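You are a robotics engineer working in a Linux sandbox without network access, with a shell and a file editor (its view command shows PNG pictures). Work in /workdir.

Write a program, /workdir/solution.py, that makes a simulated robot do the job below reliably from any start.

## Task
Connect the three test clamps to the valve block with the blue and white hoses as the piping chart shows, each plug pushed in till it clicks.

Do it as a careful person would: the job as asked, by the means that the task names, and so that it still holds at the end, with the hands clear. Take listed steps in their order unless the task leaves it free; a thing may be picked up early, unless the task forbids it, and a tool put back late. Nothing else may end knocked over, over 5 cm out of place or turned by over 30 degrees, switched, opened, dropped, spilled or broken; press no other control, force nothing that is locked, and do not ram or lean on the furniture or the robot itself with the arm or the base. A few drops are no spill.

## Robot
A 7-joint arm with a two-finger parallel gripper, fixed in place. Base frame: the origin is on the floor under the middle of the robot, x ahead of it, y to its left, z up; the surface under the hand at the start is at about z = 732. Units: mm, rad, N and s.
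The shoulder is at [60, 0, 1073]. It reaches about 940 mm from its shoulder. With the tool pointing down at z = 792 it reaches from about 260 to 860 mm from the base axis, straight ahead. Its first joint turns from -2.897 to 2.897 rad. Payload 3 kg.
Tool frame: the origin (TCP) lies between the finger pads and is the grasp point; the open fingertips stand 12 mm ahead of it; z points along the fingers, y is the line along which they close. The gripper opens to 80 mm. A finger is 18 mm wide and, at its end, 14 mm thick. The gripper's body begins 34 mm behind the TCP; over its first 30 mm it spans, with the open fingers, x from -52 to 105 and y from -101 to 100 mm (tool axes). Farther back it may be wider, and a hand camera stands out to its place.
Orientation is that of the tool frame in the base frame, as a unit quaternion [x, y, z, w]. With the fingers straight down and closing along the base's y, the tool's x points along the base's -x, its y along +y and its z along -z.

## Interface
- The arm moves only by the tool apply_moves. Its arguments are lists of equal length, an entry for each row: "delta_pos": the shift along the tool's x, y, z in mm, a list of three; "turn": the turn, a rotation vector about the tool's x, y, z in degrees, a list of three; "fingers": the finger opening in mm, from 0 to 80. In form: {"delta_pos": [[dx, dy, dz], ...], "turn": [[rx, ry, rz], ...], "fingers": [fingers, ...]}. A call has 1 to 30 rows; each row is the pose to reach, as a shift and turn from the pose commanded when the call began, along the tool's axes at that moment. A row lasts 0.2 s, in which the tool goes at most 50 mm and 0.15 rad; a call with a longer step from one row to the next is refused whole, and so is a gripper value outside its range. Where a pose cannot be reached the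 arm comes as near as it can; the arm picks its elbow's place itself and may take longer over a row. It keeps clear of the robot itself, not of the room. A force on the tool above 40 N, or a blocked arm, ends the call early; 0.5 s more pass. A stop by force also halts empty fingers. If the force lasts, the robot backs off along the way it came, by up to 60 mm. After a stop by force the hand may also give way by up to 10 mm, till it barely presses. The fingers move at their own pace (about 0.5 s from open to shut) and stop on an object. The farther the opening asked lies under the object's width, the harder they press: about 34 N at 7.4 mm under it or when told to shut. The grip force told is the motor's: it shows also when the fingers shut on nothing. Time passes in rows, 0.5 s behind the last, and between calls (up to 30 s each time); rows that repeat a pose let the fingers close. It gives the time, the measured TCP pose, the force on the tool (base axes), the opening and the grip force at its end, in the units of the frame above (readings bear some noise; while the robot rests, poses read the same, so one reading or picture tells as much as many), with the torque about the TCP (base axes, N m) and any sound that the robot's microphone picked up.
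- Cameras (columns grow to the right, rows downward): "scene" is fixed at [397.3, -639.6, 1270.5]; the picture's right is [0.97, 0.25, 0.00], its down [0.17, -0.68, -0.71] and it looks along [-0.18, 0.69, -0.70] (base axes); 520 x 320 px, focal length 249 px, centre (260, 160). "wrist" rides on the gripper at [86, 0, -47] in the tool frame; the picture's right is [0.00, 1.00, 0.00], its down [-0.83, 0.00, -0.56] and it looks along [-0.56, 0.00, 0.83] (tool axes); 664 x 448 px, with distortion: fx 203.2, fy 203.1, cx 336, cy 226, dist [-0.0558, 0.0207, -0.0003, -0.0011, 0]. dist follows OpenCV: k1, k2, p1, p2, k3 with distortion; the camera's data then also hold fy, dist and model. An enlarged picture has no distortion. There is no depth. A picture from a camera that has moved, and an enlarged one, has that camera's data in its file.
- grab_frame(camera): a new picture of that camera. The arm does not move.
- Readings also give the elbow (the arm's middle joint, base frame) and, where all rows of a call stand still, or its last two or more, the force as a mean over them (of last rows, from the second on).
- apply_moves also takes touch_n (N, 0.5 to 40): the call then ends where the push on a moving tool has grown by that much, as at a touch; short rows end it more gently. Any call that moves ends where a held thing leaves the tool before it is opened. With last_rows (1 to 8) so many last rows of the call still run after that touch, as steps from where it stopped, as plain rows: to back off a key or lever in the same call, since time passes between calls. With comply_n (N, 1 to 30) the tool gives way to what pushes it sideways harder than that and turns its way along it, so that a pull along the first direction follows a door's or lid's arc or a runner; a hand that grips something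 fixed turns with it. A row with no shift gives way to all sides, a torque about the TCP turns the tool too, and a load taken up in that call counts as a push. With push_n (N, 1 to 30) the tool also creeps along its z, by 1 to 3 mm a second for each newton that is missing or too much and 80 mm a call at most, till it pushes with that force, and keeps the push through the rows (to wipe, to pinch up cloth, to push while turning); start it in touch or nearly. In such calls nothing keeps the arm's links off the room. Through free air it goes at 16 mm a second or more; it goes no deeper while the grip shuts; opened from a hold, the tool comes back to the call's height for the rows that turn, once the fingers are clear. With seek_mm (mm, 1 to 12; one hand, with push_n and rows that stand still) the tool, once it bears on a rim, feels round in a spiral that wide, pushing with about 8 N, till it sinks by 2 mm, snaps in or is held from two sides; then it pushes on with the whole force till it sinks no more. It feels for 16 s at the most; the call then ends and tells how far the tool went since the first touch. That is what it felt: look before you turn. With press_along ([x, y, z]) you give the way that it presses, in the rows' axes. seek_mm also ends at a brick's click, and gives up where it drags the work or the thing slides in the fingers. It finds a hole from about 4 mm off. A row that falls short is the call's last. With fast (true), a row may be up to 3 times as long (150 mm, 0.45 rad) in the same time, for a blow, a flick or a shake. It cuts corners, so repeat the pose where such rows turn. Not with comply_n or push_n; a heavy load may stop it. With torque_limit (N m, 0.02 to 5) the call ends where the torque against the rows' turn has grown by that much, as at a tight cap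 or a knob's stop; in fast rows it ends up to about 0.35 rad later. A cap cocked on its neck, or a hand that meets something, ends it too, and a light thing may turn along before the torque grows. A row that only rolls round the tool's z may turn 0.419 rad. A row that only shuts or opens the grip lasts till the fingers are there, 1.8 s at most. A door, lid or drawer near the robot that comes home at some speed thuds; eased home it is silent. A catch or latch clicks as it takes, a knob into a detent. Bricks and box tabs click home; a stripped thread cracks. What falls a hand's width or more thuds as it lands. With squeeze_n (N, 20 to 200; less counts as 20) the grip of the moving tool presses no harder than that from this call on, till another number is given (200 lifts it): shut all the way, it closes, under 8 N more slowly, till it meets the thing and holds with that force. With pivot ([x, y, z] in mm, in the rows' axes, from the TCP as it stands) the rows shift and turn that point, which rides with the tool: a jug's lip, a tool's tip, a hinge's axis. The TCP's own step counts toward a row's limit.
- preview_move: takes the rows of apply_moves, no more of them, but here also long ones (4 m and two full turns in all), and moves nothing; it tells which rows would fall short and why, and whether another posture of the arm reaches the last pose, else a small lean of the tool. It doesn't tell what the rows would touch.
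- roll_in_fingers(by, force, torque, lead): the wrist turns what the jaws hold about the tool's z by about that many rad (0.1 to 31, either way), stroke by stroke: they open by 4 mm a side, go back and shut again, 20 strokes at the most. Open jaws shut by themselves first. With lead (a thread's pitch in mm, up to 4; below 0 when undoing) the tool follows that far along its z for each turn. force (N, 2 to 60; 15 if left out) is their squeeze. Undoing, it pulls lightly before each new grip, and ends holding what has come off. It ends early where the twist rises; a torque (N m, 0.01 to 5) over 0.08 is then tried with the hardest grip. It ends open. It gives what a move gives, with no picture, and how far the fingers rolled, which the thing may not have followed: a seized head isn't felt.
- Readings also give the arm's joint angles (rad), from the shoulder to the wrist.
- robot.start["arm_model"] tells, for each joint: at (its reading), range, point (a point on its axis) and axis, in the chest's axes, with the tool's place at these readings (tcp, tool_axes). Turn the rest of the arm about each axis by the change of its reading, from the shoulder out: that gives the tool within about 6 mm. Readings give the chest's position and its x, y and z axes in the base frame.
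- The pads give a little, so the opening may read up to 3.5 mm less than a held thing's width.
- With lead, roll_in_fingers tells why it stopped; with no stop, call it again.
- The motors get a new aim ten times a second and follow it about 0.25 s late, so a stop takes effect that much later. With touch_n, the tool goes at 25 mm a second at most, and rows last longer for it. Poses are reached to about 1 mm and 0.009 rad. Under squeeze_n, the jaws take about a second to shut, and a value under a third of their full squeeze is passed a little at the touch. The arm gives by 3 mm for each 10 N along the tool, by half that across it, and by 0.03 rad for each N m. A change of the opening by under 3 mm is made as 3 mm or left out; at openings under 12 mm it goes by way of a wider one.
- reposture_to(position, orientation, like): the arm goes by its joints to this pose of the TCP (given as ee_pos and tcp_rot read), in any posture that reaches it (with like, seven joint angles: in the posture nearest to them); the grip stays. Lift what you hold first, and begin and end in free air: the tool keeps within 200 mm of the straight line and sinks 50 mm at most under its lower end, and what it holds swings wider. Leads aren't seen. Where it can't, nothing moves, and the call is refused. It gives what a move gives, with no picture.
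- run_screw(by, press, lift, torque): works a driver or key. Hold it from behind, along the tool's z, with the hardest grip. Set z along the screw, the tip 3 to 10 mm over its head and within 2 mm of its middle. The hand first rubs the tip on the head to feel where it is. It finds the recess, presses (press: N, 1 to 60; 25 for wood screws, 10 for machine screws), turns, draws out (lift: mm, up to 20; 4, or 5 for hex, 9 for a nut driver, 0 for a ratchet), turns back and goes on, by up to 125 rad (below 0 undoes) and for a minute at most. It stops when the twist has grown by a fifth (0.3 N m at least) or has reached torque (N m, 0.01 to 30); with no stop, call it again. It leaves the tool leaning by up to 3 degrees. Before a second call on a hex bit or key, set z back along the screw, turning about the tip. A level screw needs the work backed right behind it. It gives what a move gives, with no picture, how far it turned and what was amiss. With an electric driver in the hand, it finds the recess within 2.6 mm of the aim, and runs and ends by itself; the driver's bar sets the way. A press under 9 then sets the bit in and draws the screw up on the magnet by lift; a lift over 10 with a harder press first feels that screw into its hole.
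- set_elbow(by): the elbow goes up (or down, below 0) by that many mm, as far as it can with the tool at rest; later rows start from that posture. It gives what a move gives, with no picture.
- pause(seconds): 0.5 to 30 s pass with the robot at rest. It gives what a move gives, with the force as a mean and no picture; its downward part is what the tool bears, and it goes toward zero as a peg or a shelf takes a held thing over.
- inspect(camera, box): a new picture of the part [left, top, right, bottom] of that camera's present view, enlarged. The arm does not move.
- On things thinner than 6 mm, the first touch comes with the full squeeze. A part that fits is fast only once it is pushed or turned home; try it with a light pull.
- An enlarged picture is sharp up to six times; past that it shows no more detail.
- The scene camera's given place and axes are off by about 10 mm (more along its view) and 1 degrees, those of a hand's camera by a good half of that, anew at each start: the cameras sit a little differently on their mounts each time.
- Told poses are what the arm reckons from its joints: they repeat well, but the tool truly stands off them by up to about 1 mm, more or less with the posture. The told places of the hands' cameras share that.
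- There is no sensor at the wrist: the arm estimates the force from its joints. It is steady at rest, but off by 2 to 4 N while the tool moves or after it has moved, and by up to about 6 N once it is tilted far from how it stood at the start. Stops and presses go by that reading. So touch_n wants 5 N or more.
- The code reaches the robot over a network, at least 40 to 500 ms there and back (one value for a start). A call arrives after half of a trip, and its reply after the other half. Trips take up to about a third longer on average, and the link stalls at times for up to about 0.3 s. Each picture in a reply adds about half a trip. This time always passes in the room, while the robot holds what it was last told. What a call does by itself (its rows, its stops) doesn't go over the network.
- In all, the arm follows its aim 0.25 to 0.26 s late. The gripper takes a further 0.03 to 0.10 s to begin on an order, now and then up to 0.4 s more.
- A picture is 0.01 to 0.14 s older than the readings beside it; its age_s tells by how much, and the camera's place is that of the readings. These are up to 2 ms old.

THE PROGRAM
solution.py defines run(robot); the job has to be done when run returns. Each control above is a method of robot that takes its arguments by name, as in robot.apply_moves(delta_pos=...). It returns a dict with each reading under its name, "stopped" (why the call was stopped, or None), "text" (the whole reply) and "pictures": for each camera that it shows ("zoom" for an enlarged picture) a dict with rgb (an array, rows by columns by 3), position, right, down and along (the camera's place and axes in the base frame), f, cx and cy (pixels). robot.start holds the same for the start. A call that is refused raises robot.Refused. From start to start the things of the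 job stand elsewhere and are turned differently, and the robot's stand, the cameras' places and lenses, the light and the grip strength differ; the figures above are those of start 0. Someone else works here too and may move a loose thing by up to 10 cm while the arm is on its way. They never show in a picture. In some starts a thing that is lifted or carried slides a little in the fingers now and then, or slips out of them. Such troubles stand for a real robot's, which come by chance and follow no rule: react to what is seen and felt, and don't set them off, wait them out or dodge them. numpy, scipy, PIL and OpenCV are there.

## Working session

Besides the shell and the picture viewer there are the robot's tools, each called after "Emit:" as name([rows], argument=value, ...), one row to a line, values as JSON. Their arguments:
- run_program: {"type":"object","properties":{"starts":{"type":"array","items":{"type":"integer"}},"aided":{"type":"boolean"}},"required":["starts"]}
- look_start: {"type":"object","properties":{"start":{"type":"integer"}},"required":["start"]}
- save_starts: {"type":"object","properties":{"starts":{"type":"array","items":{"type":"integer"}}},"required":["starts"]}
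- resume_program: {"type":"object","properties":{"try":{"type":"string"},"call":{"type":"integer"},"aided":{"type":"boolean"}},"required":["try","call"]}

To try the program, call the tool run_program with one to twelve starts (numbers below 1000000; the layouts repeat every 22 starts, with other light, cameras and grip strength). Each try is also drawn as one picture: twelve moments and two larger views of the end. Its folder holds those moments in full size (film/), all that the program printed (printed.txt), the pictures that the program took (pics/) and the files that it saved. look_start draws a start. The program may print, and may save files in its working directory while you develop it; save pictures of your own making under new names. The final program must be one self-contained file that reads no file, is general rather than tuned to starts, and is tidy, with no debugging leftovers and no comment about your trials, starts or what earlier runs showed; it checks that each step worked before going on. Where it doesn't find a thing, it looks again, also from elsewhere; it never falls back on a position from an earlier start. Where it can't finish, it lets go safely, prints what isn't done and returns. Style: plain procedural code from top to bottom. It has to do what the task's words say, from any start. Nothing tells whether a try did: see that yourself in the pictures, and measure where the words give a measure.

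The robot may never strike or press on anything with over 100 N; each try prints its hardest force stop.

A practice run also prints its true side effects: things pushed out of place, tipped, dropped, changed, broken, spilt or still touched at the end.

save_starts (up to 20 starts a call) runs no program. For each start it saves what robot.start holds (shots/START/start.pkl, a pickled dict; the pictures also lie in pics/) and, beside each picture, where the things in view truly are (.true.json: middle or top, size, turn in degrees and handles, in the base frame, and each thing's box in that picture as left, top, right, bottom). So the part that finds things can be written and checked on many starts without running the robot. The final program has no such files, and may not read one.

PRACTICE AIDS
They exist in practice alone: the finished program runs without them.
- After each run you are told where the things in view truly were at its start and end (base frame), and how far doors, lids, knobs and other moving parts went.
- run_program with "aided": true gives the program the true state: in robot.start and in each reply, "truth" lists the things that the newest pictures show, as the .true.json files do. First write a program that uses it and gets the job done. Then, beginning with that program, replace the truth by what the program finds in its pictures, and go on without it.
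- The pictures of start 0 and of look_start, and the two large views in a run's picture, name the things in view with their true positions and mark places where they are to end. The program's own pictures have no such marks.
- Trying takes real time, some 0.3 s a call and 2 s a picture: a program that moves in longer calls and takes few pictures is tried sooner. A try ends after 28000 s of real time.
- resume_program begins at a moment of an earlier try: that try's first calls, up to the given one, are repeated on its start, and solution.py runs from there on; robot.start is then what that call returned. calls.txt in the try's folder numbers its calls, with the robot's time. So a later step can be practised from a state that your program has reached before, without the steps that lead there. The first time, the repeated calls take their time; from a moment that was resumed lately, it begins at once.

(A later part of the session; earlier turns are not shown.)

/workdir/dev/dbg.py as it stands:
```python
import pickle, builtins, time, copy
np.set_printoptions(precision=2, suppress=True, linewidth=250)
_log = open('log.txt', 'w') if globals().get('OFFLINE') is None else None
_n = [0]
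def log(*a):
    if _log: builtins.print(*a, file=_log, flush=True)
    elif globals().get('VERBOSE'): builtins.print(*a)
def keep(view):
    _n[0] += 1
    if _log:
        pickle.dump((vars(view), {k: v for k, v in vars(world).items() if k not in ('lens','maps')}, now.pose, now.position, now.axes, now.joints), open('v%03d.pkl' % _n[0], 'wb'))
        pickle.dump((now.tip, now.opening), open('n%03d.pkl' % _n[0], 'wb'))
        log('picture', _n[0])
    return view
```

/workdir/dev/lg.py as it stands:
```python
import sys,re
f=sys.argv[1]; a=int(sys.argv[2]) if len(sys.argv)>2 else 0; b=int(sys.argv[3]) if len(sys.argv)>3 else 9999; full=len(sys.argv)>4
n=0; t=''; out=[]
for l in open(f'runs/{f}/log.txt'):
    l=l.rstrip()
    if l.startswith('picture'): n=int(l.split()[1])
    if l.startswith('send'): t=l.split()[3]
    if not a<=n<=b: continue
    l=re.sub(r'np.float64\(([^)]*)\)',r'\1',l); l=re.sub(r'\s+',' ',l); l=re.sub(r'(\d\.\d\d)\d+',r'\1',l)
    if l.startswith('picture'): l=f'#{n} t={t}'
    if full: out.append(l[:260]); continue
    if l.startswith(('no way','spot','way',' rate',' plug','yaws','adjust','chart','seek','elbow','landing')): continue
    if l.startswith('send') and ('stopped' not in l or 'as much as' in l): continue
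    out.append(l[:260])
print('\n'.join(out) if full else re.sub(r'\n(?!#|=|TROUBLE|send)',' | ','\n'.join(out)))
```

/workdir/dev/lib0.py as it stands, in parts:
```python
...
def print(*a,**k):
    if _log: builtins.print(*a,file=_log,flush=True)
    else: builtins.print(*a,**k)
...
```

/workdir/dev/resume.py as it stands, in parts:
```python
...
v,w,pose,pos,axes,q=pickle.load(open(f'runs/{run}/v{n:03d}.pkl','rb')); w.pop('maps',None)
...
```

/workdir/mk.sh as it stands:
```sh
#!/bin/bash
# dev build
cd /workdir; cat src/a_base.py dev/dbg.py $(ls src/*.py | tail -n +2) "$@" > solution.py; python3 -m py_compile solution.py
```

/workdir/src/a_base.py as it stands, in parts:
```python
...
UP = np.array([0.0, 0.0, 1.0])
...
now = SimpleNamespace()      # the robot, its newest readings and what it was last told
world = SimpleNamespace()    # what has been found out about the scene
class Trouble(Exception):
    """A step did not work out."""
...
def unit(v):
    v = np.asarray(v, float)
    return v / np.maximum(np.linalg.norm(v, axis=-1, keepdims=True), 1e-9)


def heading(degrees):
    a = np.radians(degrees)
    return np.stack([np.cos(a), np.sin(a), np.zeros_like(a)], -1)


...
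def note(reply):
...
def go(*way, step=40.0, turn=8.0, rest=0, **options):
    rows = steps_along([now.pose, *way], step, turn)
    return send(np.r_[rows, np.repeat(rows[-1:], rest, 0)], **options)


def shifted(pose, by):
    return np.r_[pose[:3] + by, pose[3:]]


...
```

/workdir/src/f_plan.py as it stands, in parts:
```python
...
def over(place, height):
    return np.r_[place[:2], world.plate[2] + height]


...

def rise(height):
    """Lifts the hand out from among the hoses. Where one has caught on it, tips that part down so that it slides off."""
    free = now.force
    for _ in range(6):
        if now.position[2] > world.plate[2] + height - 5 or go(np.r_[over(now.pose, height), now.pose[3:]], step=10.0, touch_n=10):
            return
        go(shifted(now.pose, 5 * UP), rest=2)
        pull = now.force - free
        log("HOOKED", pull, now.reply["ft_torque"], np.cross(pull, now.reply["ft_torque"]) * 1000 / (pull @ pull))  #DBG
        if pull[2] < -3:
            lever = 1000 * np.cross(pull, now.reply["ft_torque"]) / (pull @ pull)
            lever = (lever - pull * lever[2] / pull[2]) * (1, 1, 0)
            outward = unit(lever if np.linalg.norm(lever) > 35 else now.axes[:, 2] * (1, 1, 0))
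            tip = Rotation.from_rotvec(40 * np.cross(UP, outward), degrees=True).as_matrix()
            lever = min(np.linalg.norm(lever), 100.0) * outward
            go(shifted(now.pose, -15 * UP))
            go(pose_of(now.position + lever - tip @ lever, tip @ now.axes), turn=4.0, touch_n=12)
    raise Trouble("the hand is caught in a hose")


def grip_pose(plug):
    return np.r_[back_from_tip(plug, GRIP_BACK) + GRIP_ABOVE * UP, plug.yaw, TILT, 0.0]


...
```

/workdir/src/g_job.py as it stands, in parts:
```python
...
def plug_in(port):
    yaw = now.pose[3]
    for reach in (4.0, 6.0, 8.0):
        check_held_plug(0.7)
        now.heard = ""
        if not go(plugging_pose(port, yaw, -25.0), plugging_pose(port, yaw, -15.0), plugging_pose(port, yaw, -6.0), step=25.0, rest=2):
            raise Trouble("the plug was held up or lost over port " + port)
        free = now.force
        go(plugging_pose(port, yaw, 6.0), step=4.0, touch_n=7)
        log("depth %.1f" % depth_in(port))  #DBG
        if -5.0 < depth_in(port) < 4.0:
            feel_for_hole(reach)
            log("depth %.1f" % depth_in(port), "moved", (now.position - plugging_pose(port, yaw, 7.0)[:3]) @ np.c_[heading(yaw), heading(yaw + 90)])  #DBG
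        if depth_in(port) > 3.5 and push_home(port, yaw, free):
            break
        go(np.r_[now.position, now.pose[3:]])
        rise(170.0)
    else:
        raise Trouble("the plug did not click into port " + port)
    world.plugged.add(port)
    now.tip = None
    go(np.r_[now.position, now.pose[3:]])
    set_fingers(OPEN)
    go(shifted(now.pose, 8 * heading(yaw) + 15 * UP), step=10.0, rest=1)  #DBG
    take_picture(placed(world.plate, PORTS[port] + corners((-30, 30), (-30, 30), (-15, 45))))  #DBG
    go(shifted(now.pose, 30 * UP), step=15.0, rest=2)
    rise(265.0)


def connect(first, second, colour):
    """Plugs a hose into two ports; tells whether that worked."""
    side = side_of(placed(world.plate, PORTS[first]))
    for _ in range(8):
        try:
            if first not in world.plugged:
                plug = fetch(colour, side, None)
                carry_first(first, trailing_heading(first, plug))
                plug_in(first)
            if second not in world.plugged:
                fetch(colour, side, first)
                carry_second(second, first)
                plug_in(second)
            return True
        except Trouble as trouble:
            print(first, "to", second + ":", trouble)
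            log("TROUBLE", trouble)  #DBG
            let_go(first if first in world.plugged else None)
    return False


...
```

View /workdir/runs/019_start1/film.png

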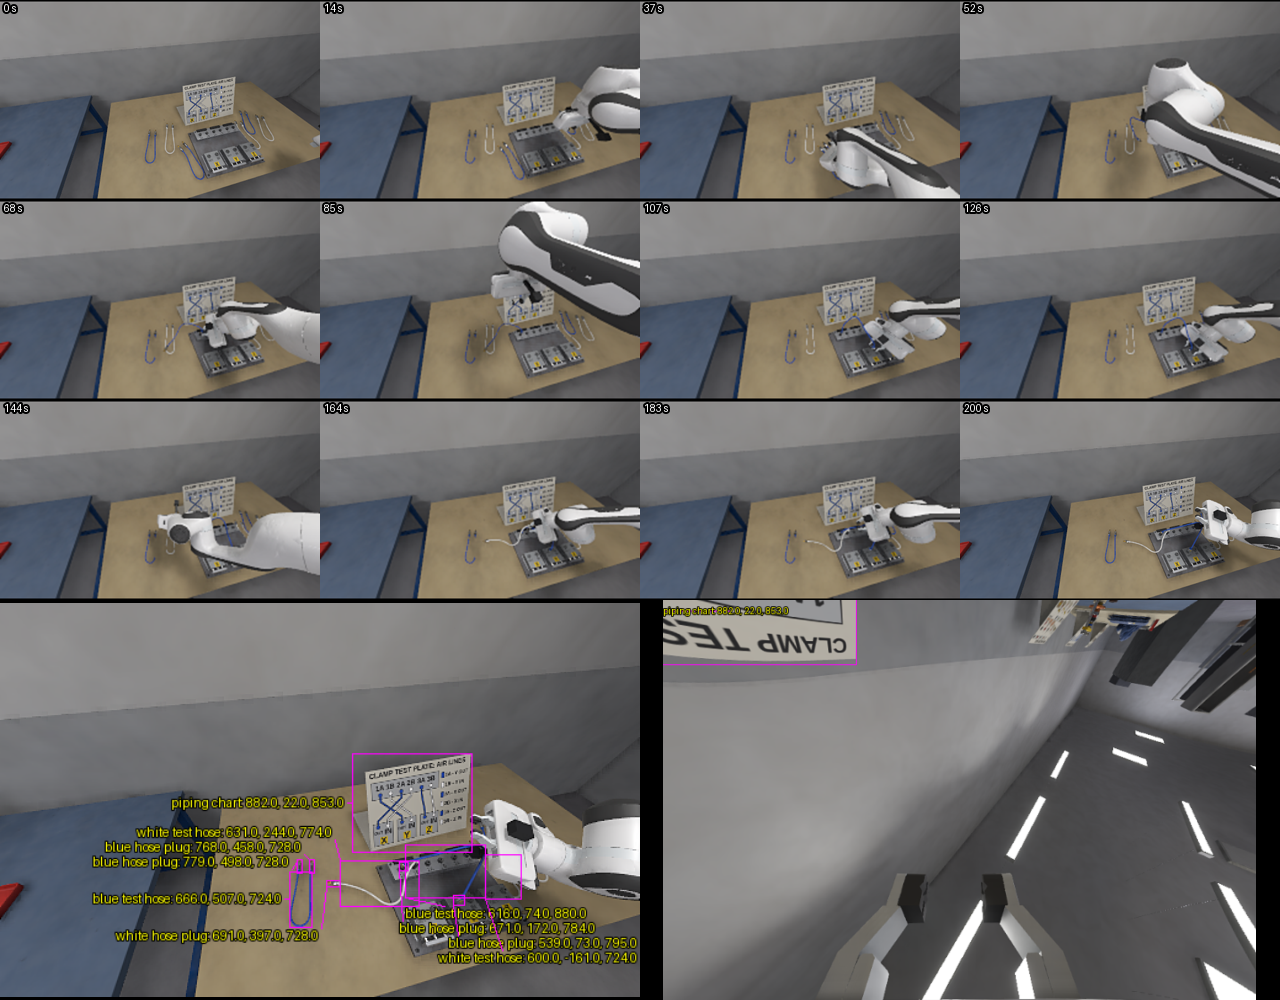

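```bash
cd /workdir && python3 -c "
from PIL import Image
ims=[Image.open(f'runs/019_start1/film/{n}.png') for n in ('09_164s','10_183s','11_200s')]
print(ims[0].size)
W,H=ims[0].size
out=Image.new('RGB',(1500,500))
for k,im in enumerate(ims):
    out.paste(im.crop((int(W*.55),int(H*.42),int(W*.55)+int(H*.5),int(H*.92))).resize((500,500),Image.LANCZOS),(500*k,0))
out.save('v/a.png')"; python3 dev/lg.py 018_start1 14 22 | cut -c1-220
```

```text
(640, 400)
#14 t=99.6 | held 35.9 -0.2 0.4 clear 0.80 width 15.3
#15 t=106.9 | held 37.0 -1.3 -5.6 clear 0.78 width 15.3 | depth 0.2 | depth 4.2 moved [-3.7 -1.62] | depth 9.6 | depth 14.8 snap
#16 t=127.8
===== 1B Y IN white
#17 t=135.7
#18 t=145.5 | close [0.22 1.12 0. ] 3.0 3.31 | took high -2.2 width 14.7
#19 t=151.5 | held 38.2 0.8 -4.5 clear 0.81 width 14.7
#20 t=163.7 | held 39.6 -0.2 -9.2 clear 0.80 width 14.6 | depth 0.5 | depth 9.2 moved [ 1.66 -0.18] | depth 13.3 snap
#21 t=176.9
send 25 t 181.2 to [ 660.33 296.71 1132.35 179.93 15.75 0. ] err [ -14.83 -192.41 -252.25] F [-2.3 5.2 -6.4] w 28.6 q [-0.65 0.5 0.78 2.21 0.25 0.36 -1.38] stopped in row 5: the force on the tool passed its limit at 47 N
send 17 t 182.7 to [ 622.65 274.23 1140.36 -180.07 9.5 0. ] err [ 19.45 -161.83 -233.06] F [-0.5 1.9 0.6] w 28.6 q [-0.56 0.38 0.72 2.24 0.28 0.36 -1.19] stopped in row 4: the force on the tool passed its limit at 45 N (
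#22 t=186.8
```

View /workdir/v/a.png

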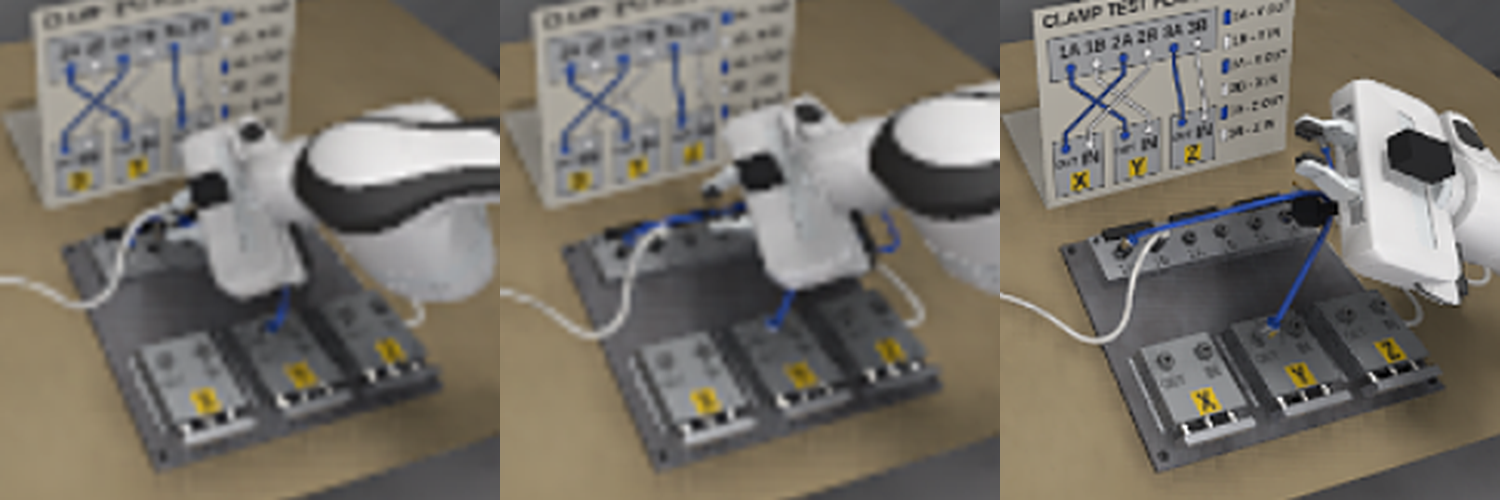

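```bash
cd /workdir && python3 - <<'E'
import re
s=open('src/f_plan.py').read()
a=s.index('def rise(height)'); b=s.index('def grip_pose')
s=s[:a]+'''def rise(height, ahead=0.0):
    """Lifts the hand out from among the hoses, going ahead so that none stays behind the camera.

    Where a hose has caught on the hand all the same, slackens it and draws that part of the hand from under it."""
    way = [shifted(now.pose, 25 * UP), shifted(now.pose, 85 * UP - ahead * heading(now.pose[3]))] if ahead else [now.pose]
    for _ in range(6):
        if way[-1][2] < world.plate[2] + height:
            way.append(np.r_[over(way[-1], height), way[-1][3:]])
        if go(*way, step=10.0, touch_n=14):
            return
        taut = np.r_[note(now.robot.pause(seconds=0.5))["force"], now.reply["ft_torque"]]
        go(shifted(now.pose, 20 * unit(taut[:3])), rest=2)
        pull, twist = np.split(taut - np.r_[now.force, now.reply["ft_torque"]], 2)
        lever = np.cross(pull, twist) / (pull @ pull)
        out = pull * lever[2] / pull[2] - lever if pull[2] < -0.5 * np.linalg.norm(pull) else pull
        log("HOOKED", taut, pull, twist, 1000 * lever, 1000 * out)  #DBG
        way = [shifted(now.pose, 70 * unit(out * (1, 1, 0)) + 15 * UP)]
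    raise Trouble("the hand is caught in a hose")


'''+s[b:]
open('src/f_plan.py','w').write(s)
s=open('src/g_job.py').read()
a=s.index('    go(shifted(now.pose, 8 * heading(yaw) + 15 * UP), step=10.0, rest=1)  #DBG'); b=s.index('def connect')
s=s[:a]+'''    rise(265.0, 90.0)


'''+s[b:]
open('src/g_job.py','w').write(s)
E
python3 dev/resume.py 018_start1 21 'go(shifted(now.pose, 20 * heading(now.pose[3]) + 35 * UP), step=20.0, rest=2)
rise(265.)
take_picture()
look_down_from(0,0,430)
take_picture()'; sed -n 70,80p runs/018_start1/calls.txt
```

```text
77 177.0 s inspect

70 163.9 s inspect
71 165.3 s apply_moves
72 166.5 s apply_moves
73 171.0 s apply_moves
74 173.4 s apply_moves
75 175.6 s apply_moves
76 176.9 s apply_moves
77 177.0 s inspect
78 178.4 s apply_moves
79 181.2 s apply_moves
80 182.7 s apply_moves
```

Emit:
resume_program(try="runs/018_start1", call=77)

```text
start 1: the program ran to its end; ended at 200 s after 10 calls; force stops 0; side effects: none; picture: runs/020_start1/film.png
truly, at the start (base frame, mm): blue test hose middle [533.0, 273.0, 724.0]; blue hose plug middle [629.0, 323.0, 728.0], turned -152.0 degrees; blue hose plug middle [649.0, 286.0, 728.0], turned -153.0 degrees; blue test hose middle [666.0, 507.0, 724.0]; blue hose plug middle [779.0, 498.0, 728.0], turned 165.0 degrees; blue hose plug middle [768.0, 458.0, 728.0], turned 165.0 degrees; blue test hose middle [686.0, -237.0, 724.0]; blue hose plug middle [797.0, -261.0, 728.0], turned 157.0 degrees; blue hose plug middle [780.0, -300.0, 728.0], turned 157.0 degrees; white test hose middle [692.0, 374.0, 724.0]; white hose plug middle [805.0, 364.0, 728.0], turned 164.0 degrees; white hose plug middle [793.0, 323.0, 728.0], turned 164.0 degrees; white test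 hose middle [600.0, -161.0, 724.0]; white hose plug middle [717.0, -153.0, 728.0], turned 158.0 degrees; white hose plug middle [701.0, -192.0, 728.0], turned 156.0 degrees; white test hose middle [618.0, -323.0, 724.0]
truly, at the end (base frame, mm): blue test hose middle [642.0, 72.0, 842.0]; blue hose plug middle [672.0, 173.0, 783.0], turned -112.0 degrees; blue hose plug middle [538.0, 74.0, 795.0], turned -107.0 degrees; blue test hose middle [666.0, 507.0, 724.0]; blue hose plug middle [779.0, 498.0, 728.0], turned 165.0 degrees; blue hose plug middle [768.0, 458.0, 728.0], turned 165.0 degrees; blue test hose middle [686.0, -237.0, 724.0]; blue hose plug middle [797.0, -261.0, 728.0], turned 157.0 degrees; blue hose plug middle [780.0, -300.0, 728.0], turned 157.0 degrees; white test hose middle [638.0, 246.0, 782.0]; white hose plug middle [692.0, 397.0, 728.0], turned 155.0 degrees; white hose plug middle [672.0, 126.0, 784.0], turned -111.0 degrees; white test hose middle [600.0, -161.0, 724.0]; white hose plug middle [717.0, -153.0, 728.0], turned 158.0 degrees; white hose plug middle [701.0, -192.0, 728.0], turned 156.0 degrees; white test hose middle [618.0, -323.0, 724.0]
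```

```bash
cd /workdir && cat runs/020_start1/log.txt | cut -c1-260
```

```text
send 5 t 180.0 to [657.73  87.76 849.   249.93 -43.     0.  ] err [-0.03  1.04 -4.4 ] F [-0.79  4.   -0.78] w 28.6 q [-0.9   0.81  0.97  2.18  0.36  0.28 -1.73]  
send 15 t 183.2 to [657.73  87.76 985.29 249.93 -43.     0.  ] err [ -4.33   8.84 -97.79] F [-1.6  5.9 -4.7] w 28.6 q [-0.99  0.74  1.08  2.23  0.41  0.29 -1.71] stopped in row 7: the force on the tool changed by as much as was asked; the commanded pose now li
send 3 t 185.7 to [ 649.5   112.69  876.28 -111.9   -45.09    0.26] err [ 0.6  -2.79  1.82] F [ 1.69  0.52 -0.46] w 28.6 q [-0.95  0.75  1.06  2.23  0.41  0.27 -1.7 ]  
HOOKED [-1.6   6.6  -4.6   0.36 -0.14 -0.62] [-3.29  6.08 -4.14] [ 0.19 -0.12 -0.64] [-67.58 -44.54 -11.71] [58.27 61.74  0.  ]
send 18 t 193.2 to [ 697.55  163.6   985.29 -111.9   -45.09    0.26] err [ 0.55 -0.6   0.51] F [ 1.5  1.9 -1. ] w 28.6 q [-0.83  0.59  1.07  2.05  0.41  0.44 -1.48]  
picture 1
way 8 of 24 cost 5.4 step 0.15 margin 0.98 ends [-0.32  0.46  0.5   1.43 -0.15  1.67  0.19]
send 21 t 198.4 to [ 660.68   49.02 1075.95 -180.07   21.15    0.  ] err [2.82 0.18 2.85] F [-1.04  0.88 -1.2 ] w 28.6 q [-0.29  0.47  0.48  1.41 -0.16  1.69  0.18]  
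elbow 200.2 [0.06 0.42 0.01 1.44 0.02 1.66 0.07] [ 0.52 -0.52  0.05] None
picture 2
```

```bash
cd /workdir && ./mk.sh
```

```text
(no output)
```

Emit:
run_program(starts=[0,1,8,5])

```text
start 0: the program crashed; ended at 280 s after 136 calls; force stops 0; side effects: white line is still touched; picture: runs/021_start0/film.png
truly, at the start (base frame, mm): blue test hose middle [443.0, 248.0, 724.0]; blue hose plug middle [557.0, 248.0, 728.0], turned 170.0 degrees; blue hose plug middle [549.0, 207.0, 728.0], turned 170.0 degrees; blue test hose middle [443.0, 411.0, 725.0]; blue hose plug middle [542.0, 467.0, 728.0], turned -162.0 degrees; blue hose plug middle [554.0, 429.0, 729.0], turned -62.0 degrees; blue test hose middle [706.0, -250.0, 729.0]; blue hose plug middle [807.0, -201.0, 728.0], turned 162.0 degrees; blue hose plug middle [793.0, -241.0, 728.0], turned 156.0 degrees; white test hose middle [575.0, 394.0, 724.0]; white hose plug middle [677.0, 344.0, 728.0], turned 144.0 degrees; white hose plug middle [652.0, 310.0, 728.0], turned 144.0 degrees; white test hose middle [579.0, -260.0, 724.0]; white hose plug middle [688.0, -227.0, 728.0], turned -172.0 degrees; white hose plug middle [692.0, -268.0, 728.0], turned -176.0 degrees; white test hose middle [641.0, -385.0, 724.0]
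truly, at the end (base frame, mm): blue test hose middle [443.0, 248.0, 724.0]; blue hose plug middle [557.0, 248.0, 728.0], turned 170.0 degrees; blue hose plug middle [549.0, 207.0, 728.0], turned 170.0 degrees; blue test hose middle [544.0, 112.0, 880.0]; blue hose plug middle [622.0, 124.0, 783.0], turned -100.0 degrees; blue hose plug middle [488.0, 25.0, 794.0], turned -165.0 degrees; blue test hose middle [706.0, -250.0, 729.0]; blue hose plug middle [807.0, -201.0, 728.0], turned 162.0 degrees; blue hose plug middle [793.0, -241.0, 728.0], turned 156.0 degrees; white test hose middle [499.0, 40.0, 867.0]; white hose plug middle [621.0, 76.0, 785.0], turned -100.0 degrees; white hose plug middle [486.0, -25.0, 802.0], turned -78.0 degrees; white test hose middle [579.0, -260.0, 724.0]; white hose plug middle [688.0, -227.0, 728.0], turned -172.0 degrees; white hose plug middle [692.0, -268.0, 728.0], turned -176.0 degrees; white test hose middle [641.0, -385.0, 724.0]
1B to Y IN: the hand is caught in a hose
Traceback (most recent call last):
  File "solution.py", line 1054, in connect
    plug_in(second)
    ~~~~~~~^^^^^^^^
  File "solution.py", line 1039, in plug_in
    rise(265.0, 90.0)
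    ~~~~^^^^^^^^^^^^^
  File "solution.py", line 680, in rise
    raise Trouble("the hand is caught in a hose")
<run_path>.Trouble: the hand is caught in a hose

During handling of the above exception, another exception occurred:

Traceback (most recent call last):
  File "solution.py", line 1069, in run
    if not connect(first, second, colour):
           ~~~~~~~^^^^^^^^^^^^^^^^^^^^^^^
  File "solution.py", line 1059, in connect
    let_go(first if first in world.plugged else None)
    ~~~~~~^^^^^^^^^^^^^^^^^^^^^^^^^^^^^^^^^^^^^^^^^^^
  File "solution.py", line 932, in let_go
    rise(90.0 if room_at(over(now.position, 30.0)) > 60 else 265.0)
    ~~~~^^^^^^^^^^^^^^^^^^^^^^^^^^^^^^^^^^^^^^^^^^^^^^^^^^^^^^^^^^^
  File "solution.py", line 680, in rise
    raise Trouble("the hand is caught in a hose")
<run_path>.Trouble: the hand is caught in a hose

start 1: the program crashed; ended at 192 s after 93 calls; force stops 0; side effects: blue line is still touched; picture: runs/021_start1/film.png
truly, at the start (base frame, mm): blue test hose middle [533.0, 273.0, 724.0]; blue hose plug middle [629.0, 323.0, 728.0], turned -152.0 degrees; blue hose plug middle [649.0, 286.0, 728.0], turned -153.0 degrees; blue test hose middle [666.0, 507.0, 724.0]; blue hose plug middle [779.0, 498.0, 728.0], turned 165.0 degrees; blue hose plug middle [768.0, 458.0, 728.0], turned 165.0 degrees; blue test hose middle [686.0, -237.0, 724.0]; blue hose plug middle [797.0, -261.0, 728.0], turned 157.0 degrees; blue hose plug middle [780.0, -300.0, 728.0], turned 157.0 degrees; white test hose middle [692.0, 374.0, 724.0]; white hose plug middle [805.0, 364.0, 728.0], turned 164.0 degrees; white hose plug middle [793.0, 323.0, 728.0], turned 164.0 degrees; white test hose middle [600.0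, -161.0, 724.0]; white hose plug middle [717.0, -153.0, 728.0], turned 158.0 degrees; white hose plug middle [701.0, -192.0, 728.0], turned 156.0 degrees; white test hose middle [618.0, -323.0, 724.0]
truly, at the end (base frame, mm): blue test hose middle [533.0, 273.0, 724.0]; blue hose plug middle [629.0, 323.0, 728.0], turned -152.0 degrees; blue hose plug middle [649.0, 286.0, 728.0], turned -153.0 degrees; blue test hose middle [582.0, 207.0, 879.0]; blue hose plug middle [523.0, 166.0, 787.0], turned 68.0 degrees; blue hose plug middle [671.0, 174.0, 785.0], turned -92.0 degrees; white test hose middle [692.0, 374.0, 724.0]; white hose plug middle [805.0, 364.0, 728.0], turned 164.0 degrees; white hose plug middle [793.0, 323.0, 728.0], turned 164.0 degrees; piping chart middle [882.0, 22.0, 853.0], turned -87.0 degrees
1A to Y OUT: the hand is caught in a hose
Traceback (most recent call last):
  File "solution.py", line 1054, in connect
    plug_in(second)
    ~~~~~~~^^^^^^^^
  File "solution.py", line 1039, in plug_in
    rise(265.0, 90.0)
    ~~~~^^^^^^^^^^^^^
  File "solution.py", line 680, in rise
    raise Trouble("the hand is caught in a hose")
<run_path>.Trouble: the hand is caught in a hose

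During handling of the above exception, another exception occurred:

Traceback (most recent call last):
  File "solution.py", line 1069, in run
    if not connect(first, second, colour):
           ~~~~~~~^^^^^^^^^^^^^^^^^^^^^^^
  File "solution.py", line 1059, in connect
    let_go(first if first in world.plugged else None)
    ~~~~~~^^^^^^^^^^^^^^^^^^^^^^^^^^^^^^^^^^^^^^^^^^^
  File "solution.py", line 932, in let_go
    rise(90.0 if room_at(over(now.position, 30.0)) > 60 else 265.0)
    ~~~~^^^^^^^^^^^^^^^^^^^^^^^^^^^^^^^^^^^^^^^^^^^^^^^^^^^^^^^^^^^
  File "solution.py", line 680, in rise
    raise Trouble("the hand is caught in a hose")
<run_path>.Trouble: the hand is caught in a hose

start 8: the program ran to its end; ended at 1163 s after 439 calls; force stops 0; side effects: none; picture: runs/021_start8/film.png
truly, at the start (base frame, mm): blue test hose middle [584.0, 231.0, 724.0]; blue hose plug middle [696.0, 247.0, 728.0], turned 177.0 degrees; blue hose plug middle [694.0, 205.0, 728.0], turned 177.0 degrees; blue test hose middle [626.0, 410.0, 724.0]; blue hose plug middle [734.0, 442.0, 728.0], turned -174.0 degrees; blue hose plug middle [739.0, 401.0, 728.0], turned -174.0 degrees; blue test hose middle [611.0, -312.0, 726.0]; blue hose plug middle [720.0, -288.0, 728.0], turned 2.0 degrees; blue hose plug middle [725.0, -329.0, 728.0], turned -179.0 degrees; white test hose middle [564.0, 318.0, 724.0]; white hose plug middle [676.0, 345.0, 728.0], turned -175.0 degrees; white hose plug middle [674.0, 308.0, 728.0], turned -177.0 degrees; white test hose middle [622.0, -259.0, 726.0]; white hose plug middle [721.0, -202.0, 728.0], turned -161.0 degrees; white hose plug middle [734.0, -242.0, 728.0], turned -157.0 degrees; white test hose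 middle [713.0, -456.0, 724.0]
truly, at the end (base frame, mm): blue test hose middle [573.0, 266.0, 726.0]; blue hose plug middle [649.0, 384.0, 728.0], turned 44.0 degrees; blue hose plug middle [695.0, 202.0, 728.0], turned 175.0 degrees; blue test hose middle [584.0, 128.0, 838.0]; blue hose plug middle [538.0, 24.0, 794.0], turned -109.0 degrees; blue hose plug middle [672.0, 124.0, 783.0], turned -120.0 degrees; blue test hose middle [611.0, -312.0, 726.0]; blue hose plug middle [720.0, -288.0, 728.0], turned 2.0 degrees; blue hose plug middle [725.0, -329.0, 728.0], turned -179.0 degrees; white test hose middle [565.0, 329.0, 724.0]; white hose plug middle [667.0, 328.0, 728.0], turned 169.0 degrees; white hose plug middle [682.0, 306.0, 728.0], turned -179.0 degrees; white test hose middle [622.0, -259.0, 726.0]; white hose plug middle [721.0, -202.0, 728.0], turned -161.0 degrees; white hose plug middle [734.0, -242.0, 728.0], turned -157.0 degrees; white test hose middle [696.0, 190.0, 778.0]
1A to Y OUT: the hose could not be moved aside
1A to Y OUT: the hose could not be moved aside
1A to Y OUT: the hose could not be moved aside
1A to Y OUT: the fingers met something beside the plug
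1A to Y OUT: the fingers met something beside the plug
1A to Y OUT: the plug did not click into port Y OUT
1A to Y OUT: the plug does not sit well in the fingers
1B to Y IN: the plug does not sit well in the fingers
1B to Y IN: the plug does not sit well in the fingers
1B to Y IN: the plug did not click into port Y IN
1B to Y IN: the plug does not sit well in the fingers
1B to Y IN: the plug does not sit well in the fingers
1B to Y IN: no white plug was found that can be taken
1B to Y IN: no white plug was found that can be taken
1B to Y IN: no white plug was found that can be taken
not done

start 5: the program ran to its end; ended at 554 s after 195 calls; force stops 0; side effects: none; picture: runs/021_start5/film.png
truly, at the start (base frame, mm): blue test hose middle [523.0, 298.0, 724.0]; blue hose plug middle [577.0, 259.0, 728.0], turned -161.0 degrees; blue hose plug middle [587.0, 218.0, 728.0], turned -168.0 degrees; blue test hose middle [362.0, 516.0, 724.0]; blue hose plug middle [468.0, 557.0, 728.0], turned -170.0 degrees; blue hose plug middle [475.0, 515.0, 728.0], turned -171.0 degrees; blue test hose middle [344.0, -205.0, 724.0]; blue hose plug middle [457.0, -208.0, 728.0], turned 168.0 degrees; blue hose plug middle [449.0, -249.0, 728.0], turned 168.0 degrees; white test hose middle [471.0, 469.0, 724.0]; white hose plug middle [587.0, 451.0, 728.0], turned 142.0 degrees; white hose plug middle [561.0, 418.0, 728.0], turned 141.0 degrees; white test hose middle [474.0, -103.0, 724.0]; white hose plug middle [583.0, -76.0, 728.0], turned 152.0 degrees; white hose plug middle [562.0, -112.0, 728.0], turned 148.0 degrees; white test hose middle [326.0, -391.0, 724.0]
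truly, at the end (base frame, mm): blue test hose middle [457.0, 338.0, 736.0]; blue hose plug middle [359.0, 450.0, 728.0], turned 56.0 degrees; blue hose plug middle [577.0, 229.0, 729.0], turned -84.0 degrees; blue test hose middle [413.0, 341.0, 777.0]; blue hose plug middle [472.0, 224.0, 783.0], turned -103.0 degrees; blue hose plug middle [257.0, 414.0, 728.0], turned 108.0 degrees; blue test hose middle [344.0, -205.0, 724.0]; blue hose plug middle [457.0, -208.0, 728.0], turned 168.0 degrees; blue hose plug middle [449.0, -249.0, 728.0], turned 168.0 degrees; white test hose middle [471.0, 469.0, 724.0]; white hose plug middle [587.0, 451.0, 728.0], turned 142.0 degrees; white hose plug middle [561.0, 418.0, 728.0], turned 141.0 degrees; white test hose middle [474.0, -103.0, 724.0]; white hose plug middle [583.0, -76.0, 728.0], turned 152.0 degrees; white hose plug middle [562.0, -112.0, 728.0], turned 148.0 degrees; white test hose middle [326.0, -391.0, 724.0]
1A to Y OUT: no blue plug was found that can be taken
1A to Y OUT: no blue plug was found that can be taken
1A to Y OUT: no blue plug was found that can be taken
1A to Y OUT: no blue plug was found that can be taken
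1A to Y OUT: no blue plug was found that can be taken
1A to Y OUT: no blue plug was found that can be taken
1A to Y OUT: no blue plug was found that can be taken
1A to Y OUT: no blue plug was found that can be taken
not done
```

```bash
cd /workdir; cat dev/lg.py; python3 dev/lg.py 021_start1 6 14 | cut -c1-250; python3 dev/lg.py 021_start1 14 16 f | head -40 | cut -c1-250
```

```text
import sys,re
f=sys.argv[1]; a=int(sys.argv[2]) if len(sys.argv)>2 else 0; b=int(sys.argv[3]) if len(sys.argv)>3 else 9999; full=len(sys.argv)>4
n=0; t=''; out=[]
for l in open(f'runs/{f}/log.txt'):
    l=l.rstrip()
    if l.startswith('picture'): n=int(l.split()[1])
    if l.startswith('send'): t=l.split()[3]
    if not a<=n<=b: continue
    l=re.sub(r'np.float64\(([^)]*)\)',r'\1',l); l=re.sub(r'\s+',' ',l); l=re.sub(r'(\d\.\d\d)\d+',r'\1',l)
    if l.startswith('picture'): l=f'#{n} t={t}'
    if full: out.append(l[:260]); continue
    if l.startswith(('no way','spot','way',' rate',' plug','yaws','adjust','chart','seek','elbow','landing')): continue
    if l.startswith('send') and ('stopped' not in l or 'as much as' in l): continue
    out.append(l[:260])
print('\n'.join(out) if full else re.sub(r'\n(?!#|=|TROUBLE|send)',' | ','\n'.join(out)))
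#6 t=23.7
===== 1A Y OUT blue
#7 t=27.0
#8 t=37.1 | close [ 1.01 1.69 -0. ] 0.0 3.20 | took high 0.5 width 14.3
#9 t=42.8 | held 40.1 -0.2 -4.8 (-8.8) clear 0.84 width 14.3
#10 t=52.9 | held 41.5 -0.4 -12.8 (-8.8) clear 0.80 width 14.3 | depth 1.5 | depth 10.1 moved [-2.37 0.57] | depth 10.4 [-3. 1. 14.] | depth 11.1 [-1. 1. 14.] | depth 11.6 [ 0. 2. 16.] | depth 15.2 [ 1. -0. 10.] snap
#11 t=87.3
#12 t=93.1 | close [ 0.93 0.48 -0. ] -1.0 3.24 | took high -0.2 width 14.5
#13 t=98.9 | held 38.6 1.1 -3.3 (-8.1) clear 0.81 width 14.5
#14 t=107.1 | held 40.1 0.6 -8.3 (-8.1) clear 0.81 width 14.4 | depth 4.7 | depth 9.9 [-5. -0. 17.] | depth 13.3 [-0. -0. 10.] snap | HOOKED [ 0. -1.4 -7.9 0.13 0.24 -0.25] [-0.72 -1.71 -8.68] [ 0.15 0.12 -0.18] [ 17.13 -18.17 2.16] [-16.95 18.6 0. ]
TROUBLE the hand is caught in a hose | HOOKED [ 3. -4.4 -8.2 0.46 0.26 -0.2 ] [ 1.19 -6.17 -8.2 ] [ 0.52 0.12 -0.14] [ 17.31 -38.39 31.4 ] [-21.87 62.02 0. ] | HOOKED [ 1.8 -5.2 -6.4 0.37 0.28 -0.32] [ 1.98 -6.63 -5.87] [ 0.37 0.25 -0.14] [ 29.1 -23.
#14 t=107.1
held 40.1 0.6 -8.3 (-8.1) clear 0.81 width 14.4
send 9 t 110.0 to [535.48 65.69 830.4 249.95 -43. 0. ] err [ 0.22 0.11 -0.6 ] F [1.65 1.09 0.72] w 14.4 q [-0.2 0.3 0.2 2.44 1.42 0.65 -2.52]
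send 3 t 111.2 to [535.48 65.69 818.4 249.95 -43. 0. ] err [0.12 0.11 1.3 ] F [-1.1 1.6 6.4] w 14.4 q [-0.2 0.33 0.2 2.43 1.44 0.64 -2.55]
depth 4.7
send 6 t 113.1 to [535.6 65.8 808.9 249.95 -43. 0. ] err [ 0. -0.4 5.5] F [-3.38 0.81 17.42] w 14.4 q [-0.2 0.35 0.2 2.42 1.45 0.64 -2.57]
depth 9.9 [-5. -0. 17.]
send 8 t 115.4 to [534.16 65.72 807.4 249.95 -43. 0. ] err [ 0.84 -0.32 3.7 ] F [ 1.36 0.98 10.32] w 14.4 q [-0.2 0.36 0.2 2.42 1.46 0.64 -2.58] snap
depth 13.3 [-0. -0. 10.] snap
send 1 t 116.3 to [534.16 65.72 805.12 249.95 -43. 0. ] err [ 0.84 -0.62 4.28] F [ 0.4 0.5 12.4] w 14.4 q [-0.2 0.36 0.2 2.42 1.46 0.64 -2.59]
send 1 t 117.1 to [535. 65.1 809.4 249.95 -43. 0. ] err [0.1 0. 0.1] F [1.3 2.4 2.9] w 14.4 q [-0.2 0.36 0.2 2.42 1.46 0.64 -2.58]
send 3 t 119.0 to [535. 65.1 809.4 249.95 -43. 0. ] err [0.1 0. 0.1] F [1.77 0.22 0.29] w 29.4 q [-0.2 0.36 0.2 2.42 1.46 0.64 -2.59]
send 24 t 128.1 to [565.85 149.65 985.3 249.95 -43. 0. ] err [ -0.15 -1.05 -29.6 ] F [-0.2 -0.2 -7.6] w 29.4 q [-0.09 0.05 0.27 2.42 1.25 0.67 -2.07] stopped in row 23: the force on the tool changed by as much as was asked; the commanded pose now lie
send 3 t 130.6 to [ 565.7 145.11 936.01 -110.24 -43.21 -0.66] err [0.3 0.69 2.39] F [0.72 0.31 0.78] w 29.4 q [-0.09 0.09 0.27 2.42 1.28 0.63 -2.13]
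HOOKED [ 0. -1.4 -7.9 0.13 0.24 -0.25] [-0.72 -1.71 -8.68] [ 0.15 0.12 -0.18] [ 17.13 -18.17 2.16] [-16.95 18.6 0. ]
send 12 t 133.6 to [ 518.55 196.85 985.3 -110.24 -43.21 -0.66] err [ 15.95 -18.85 -43.3 ] F [ 1.8 -0.2 -6.7] w 29.7 q [-0.04 0.02 0.32 2.49 1.36 0.6 -2.1 ] stopped in row 7: the force on the tool changed by as much as was asked; the commanded pose no
send 3 t 136.1 to [ 539.7 175.54 922.85 -110.81 -42.98 -1.2 ] err [-0.2 1.56 2.55] F [ 0.44 1.08 -0.17] w 29.4 q [-0.04 0.08 0.31 2.47 1.4 0.58 -2.16]
HOOKED [ 1.9 -0.9 -7. 0.21 0.24 -0.22] [ 1.46 -1.98 -6.83] [ 0.3 0.17 -0.04] [ 23.53 -37.77 15.98] [-26.95 42.4 0. ]
send 13 t 138.8 to [ 502.15 234.61 985.3 -110.81 -42.98 -1.2 ] err [ 16.55 -30.61 -58.6 ] F [ 2.4 -3.8 -6.2] w 29.9 q [-0. 0.04 0.35 2.51 1.47 0.55 -2.14] stopped in row 6: the force on the tool changed by as much as was asked; the commanded pose now
send 3 t 141.2 to [ 525.23 194.46 910.38 -111.4 -43.05 -1.98] err [0.07 1.04 2.62] F [0.41 2.37 0.6 ] w 29.4 q [-0.01 0.09 0.34 2.48 1.48 0.54 -2.2 ]
HOOKED [ 2.6 -3.8 -6.5 0.27 0.22 -0.32] [ 2.19 -6.17 -7.1 ] [ 0.42 0.08 -0.25] [ 22.63 -26.1 29.66] [-31.78 51.88 0. ]
send 14 t 143.6 to [ 488.66 254.15 985.3 -111.4 -43.05 -1.98] err [ 21.34 -37.15 -70.2 ] F [ 2.3 -4. -5.1] w 30.0 q [ 0.02 0.07 0.37 2.51 1.54 0.51 -2.18] stopped in row 5: the force on the tool changed by as much as was asked; the commanded pose now
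send 3 t 146.1 to [ 517.14 204.15 901.54 -111.45 -43.13 -2.1 ] err [-0.04 2.75 3.86] F [0.01 1.19 0.12] w 29.4 q [ 0.01 0.1 0.36 2.49 1.54 0.52 -2.23]
HOOKED [ 3. -5.4 -5.7 0.12 0.23 -0.37] [ 2.99 -6.59 -5.82] [ 0.11 0.17 -0.23] [29.05 0.55 14.3 ] [-36.39 15.64 0. ]
send 15 t 148.2 to [ 452.83 231.79 985.3 -111.45 -43.13 -2.1 ] err [ 43.47 -18.29 -78.3 ] F [ 5.6 -1.9 -5.1] w 30.2 q [ 0.02 0.06 0.37 2.54 1.58 0.52 -2.23] stopped in row 4: the force on the tool changed by as much as was asked; the commanded pose n
send 3 t 150.7 to [ 509.35 206.16 893.74 -111.34 -43.02 -2.13] err [-0.65 2.04 3.06] F [1.36 1.2 0.36] w 29.4 q [ 0.02 0.11 0.36 2.51 1.58 0.51 -2.27]
HOOKED [ 6.4 -3.6 -6.5 0.37 0.4 -0.04] [ 5.04 -4.8 -6.86] [0.48 0.12 0.08] [ 4.6 -38.7 30.46] [-26.98 60.01 0. ]
send 16 t 152.8 to [ 480.65 270. 985.3 -111.34 -43.02 -2.13] err [ 19.65 -44.5 -85.7 ] F [ 3.1 -5.2 -4.8] w 30.0 q [ 0.04 0.1 0.38 2.51 1.63 0.49 -2.27] stopped in row 4: the force on the tool changed by as much as was asked; the commanded pose now l
send 3 t 155.3 to [ 506.97 211.94 886.5 -111.49 -43.3 -1.98] err [-0.07 2.06 2.2 ] F [ 0.77 -0.3 1.4 ] w 29.4 q [ 0.03 0.14 0.36 2.5 1.62 0.49 -2.31]
HOOKED [ 2.9 -5.9 -5.7 0.48 0.03 -0.26] [ 2.13 -5.6 -7.1 ] [ 0.54 -0.24 -0.22] [ -5.47 -38.99 29.11] [-3.27 61.96 0. ]
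TROUBLE the hand is caught in a hose
send 3 t 157.8 to [ 506.97 211.94 886.5 -111.49 -43.3 -1.98] err [-0.07 1.96 2.1 ] F [ 0.61 -0.16 1.39] w 29.4 q [ 0.03 0.14 0.36 2.5 1.62 0.49 -2.31]
send 11 t 160.4 to [ 506.97 211.94 985.3 -111.49 -43.3 -1.98] err [ 1.23 -2.54 -68. ] F [ 3.3 -3.2 -6.7] w 29.9 q [ 0.02 0.05 0.35 2.52 1.52 0.54 -2.17] stopped in row 6: the force on the tool changed by as much as was asked; the commanded pose now l
send 3 t 162.9 to [ 514.34 200.4 900.53 -111.73 -43.21 -2.76] err [-1.34 2.1 2.37] F [1.81 1.77 0. ] w 29.4 q [ 0.01 0.1 0.34 2.5 1.54 0.53 -2.23]
HOOKED [ 3. -4.4 -8.2 0.46 0.26 -0.2 ] [ 1.19 -6.17 -8.2 ] [ 0.52 0.12 -0.14] [ 17.31 -38.39 31.4 ] [-21.87 62.02 0. ]
send 15 t 165.2 to [ 491.06 266.42 985.3 -111.73 -43.21 -2.76] err [ 13.94 -42.02 -79.8 ] F [ 1.5 -5.4 -7.2] w 30.1 q [ 0.04 0.1 0.37 2.5 1.59 0.5 -2.22] stopped in row 5: the force on the tool changed by as much as was asked; the commanded pose now 
send 3 t 167.7 to [ 509.27 212.08 890.33 -111.81 -43.33 -2.55] err [0.23 2.02 2.77] F [-0.18 1.43 -0.53] w 29.4 q [ 0.03 0.13 0.36 2.49 1.59 0.5 -2.27]
HOOKED [ 1.8 -5.2 -6.4 0.37 0.28 -0.32] [ 1.98 -6.63 -5.87] [ 0.37 0.25 -0.14] [ 29.1 -23.01 35.81] [-41.18 63.45 0. ]
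send 16 t 169.9 to [ 471.16 270.8 985.3 -111.81 -43.33 -2.55] err [ 26.34 -40.6 -89.7 ] F [ 2.9 -4.8 -5.1] w 30.2 q [ 0.05 0.12 0.38 2.51 1.65 0.48 -2.27] stopped in row 4: the force on the tool changed by as much as was asked; the commanded pose now
send 3 t 172.4 to [ 505.44 217.49 882.36 -111.7 -43.22 -2.58] err [-0.94 2.41 2.14] F [0.99 1.33 1.33] w 29.4 q [ 0.04 0.15 0.36 2.49 1.64 0.49 -2.31]
```

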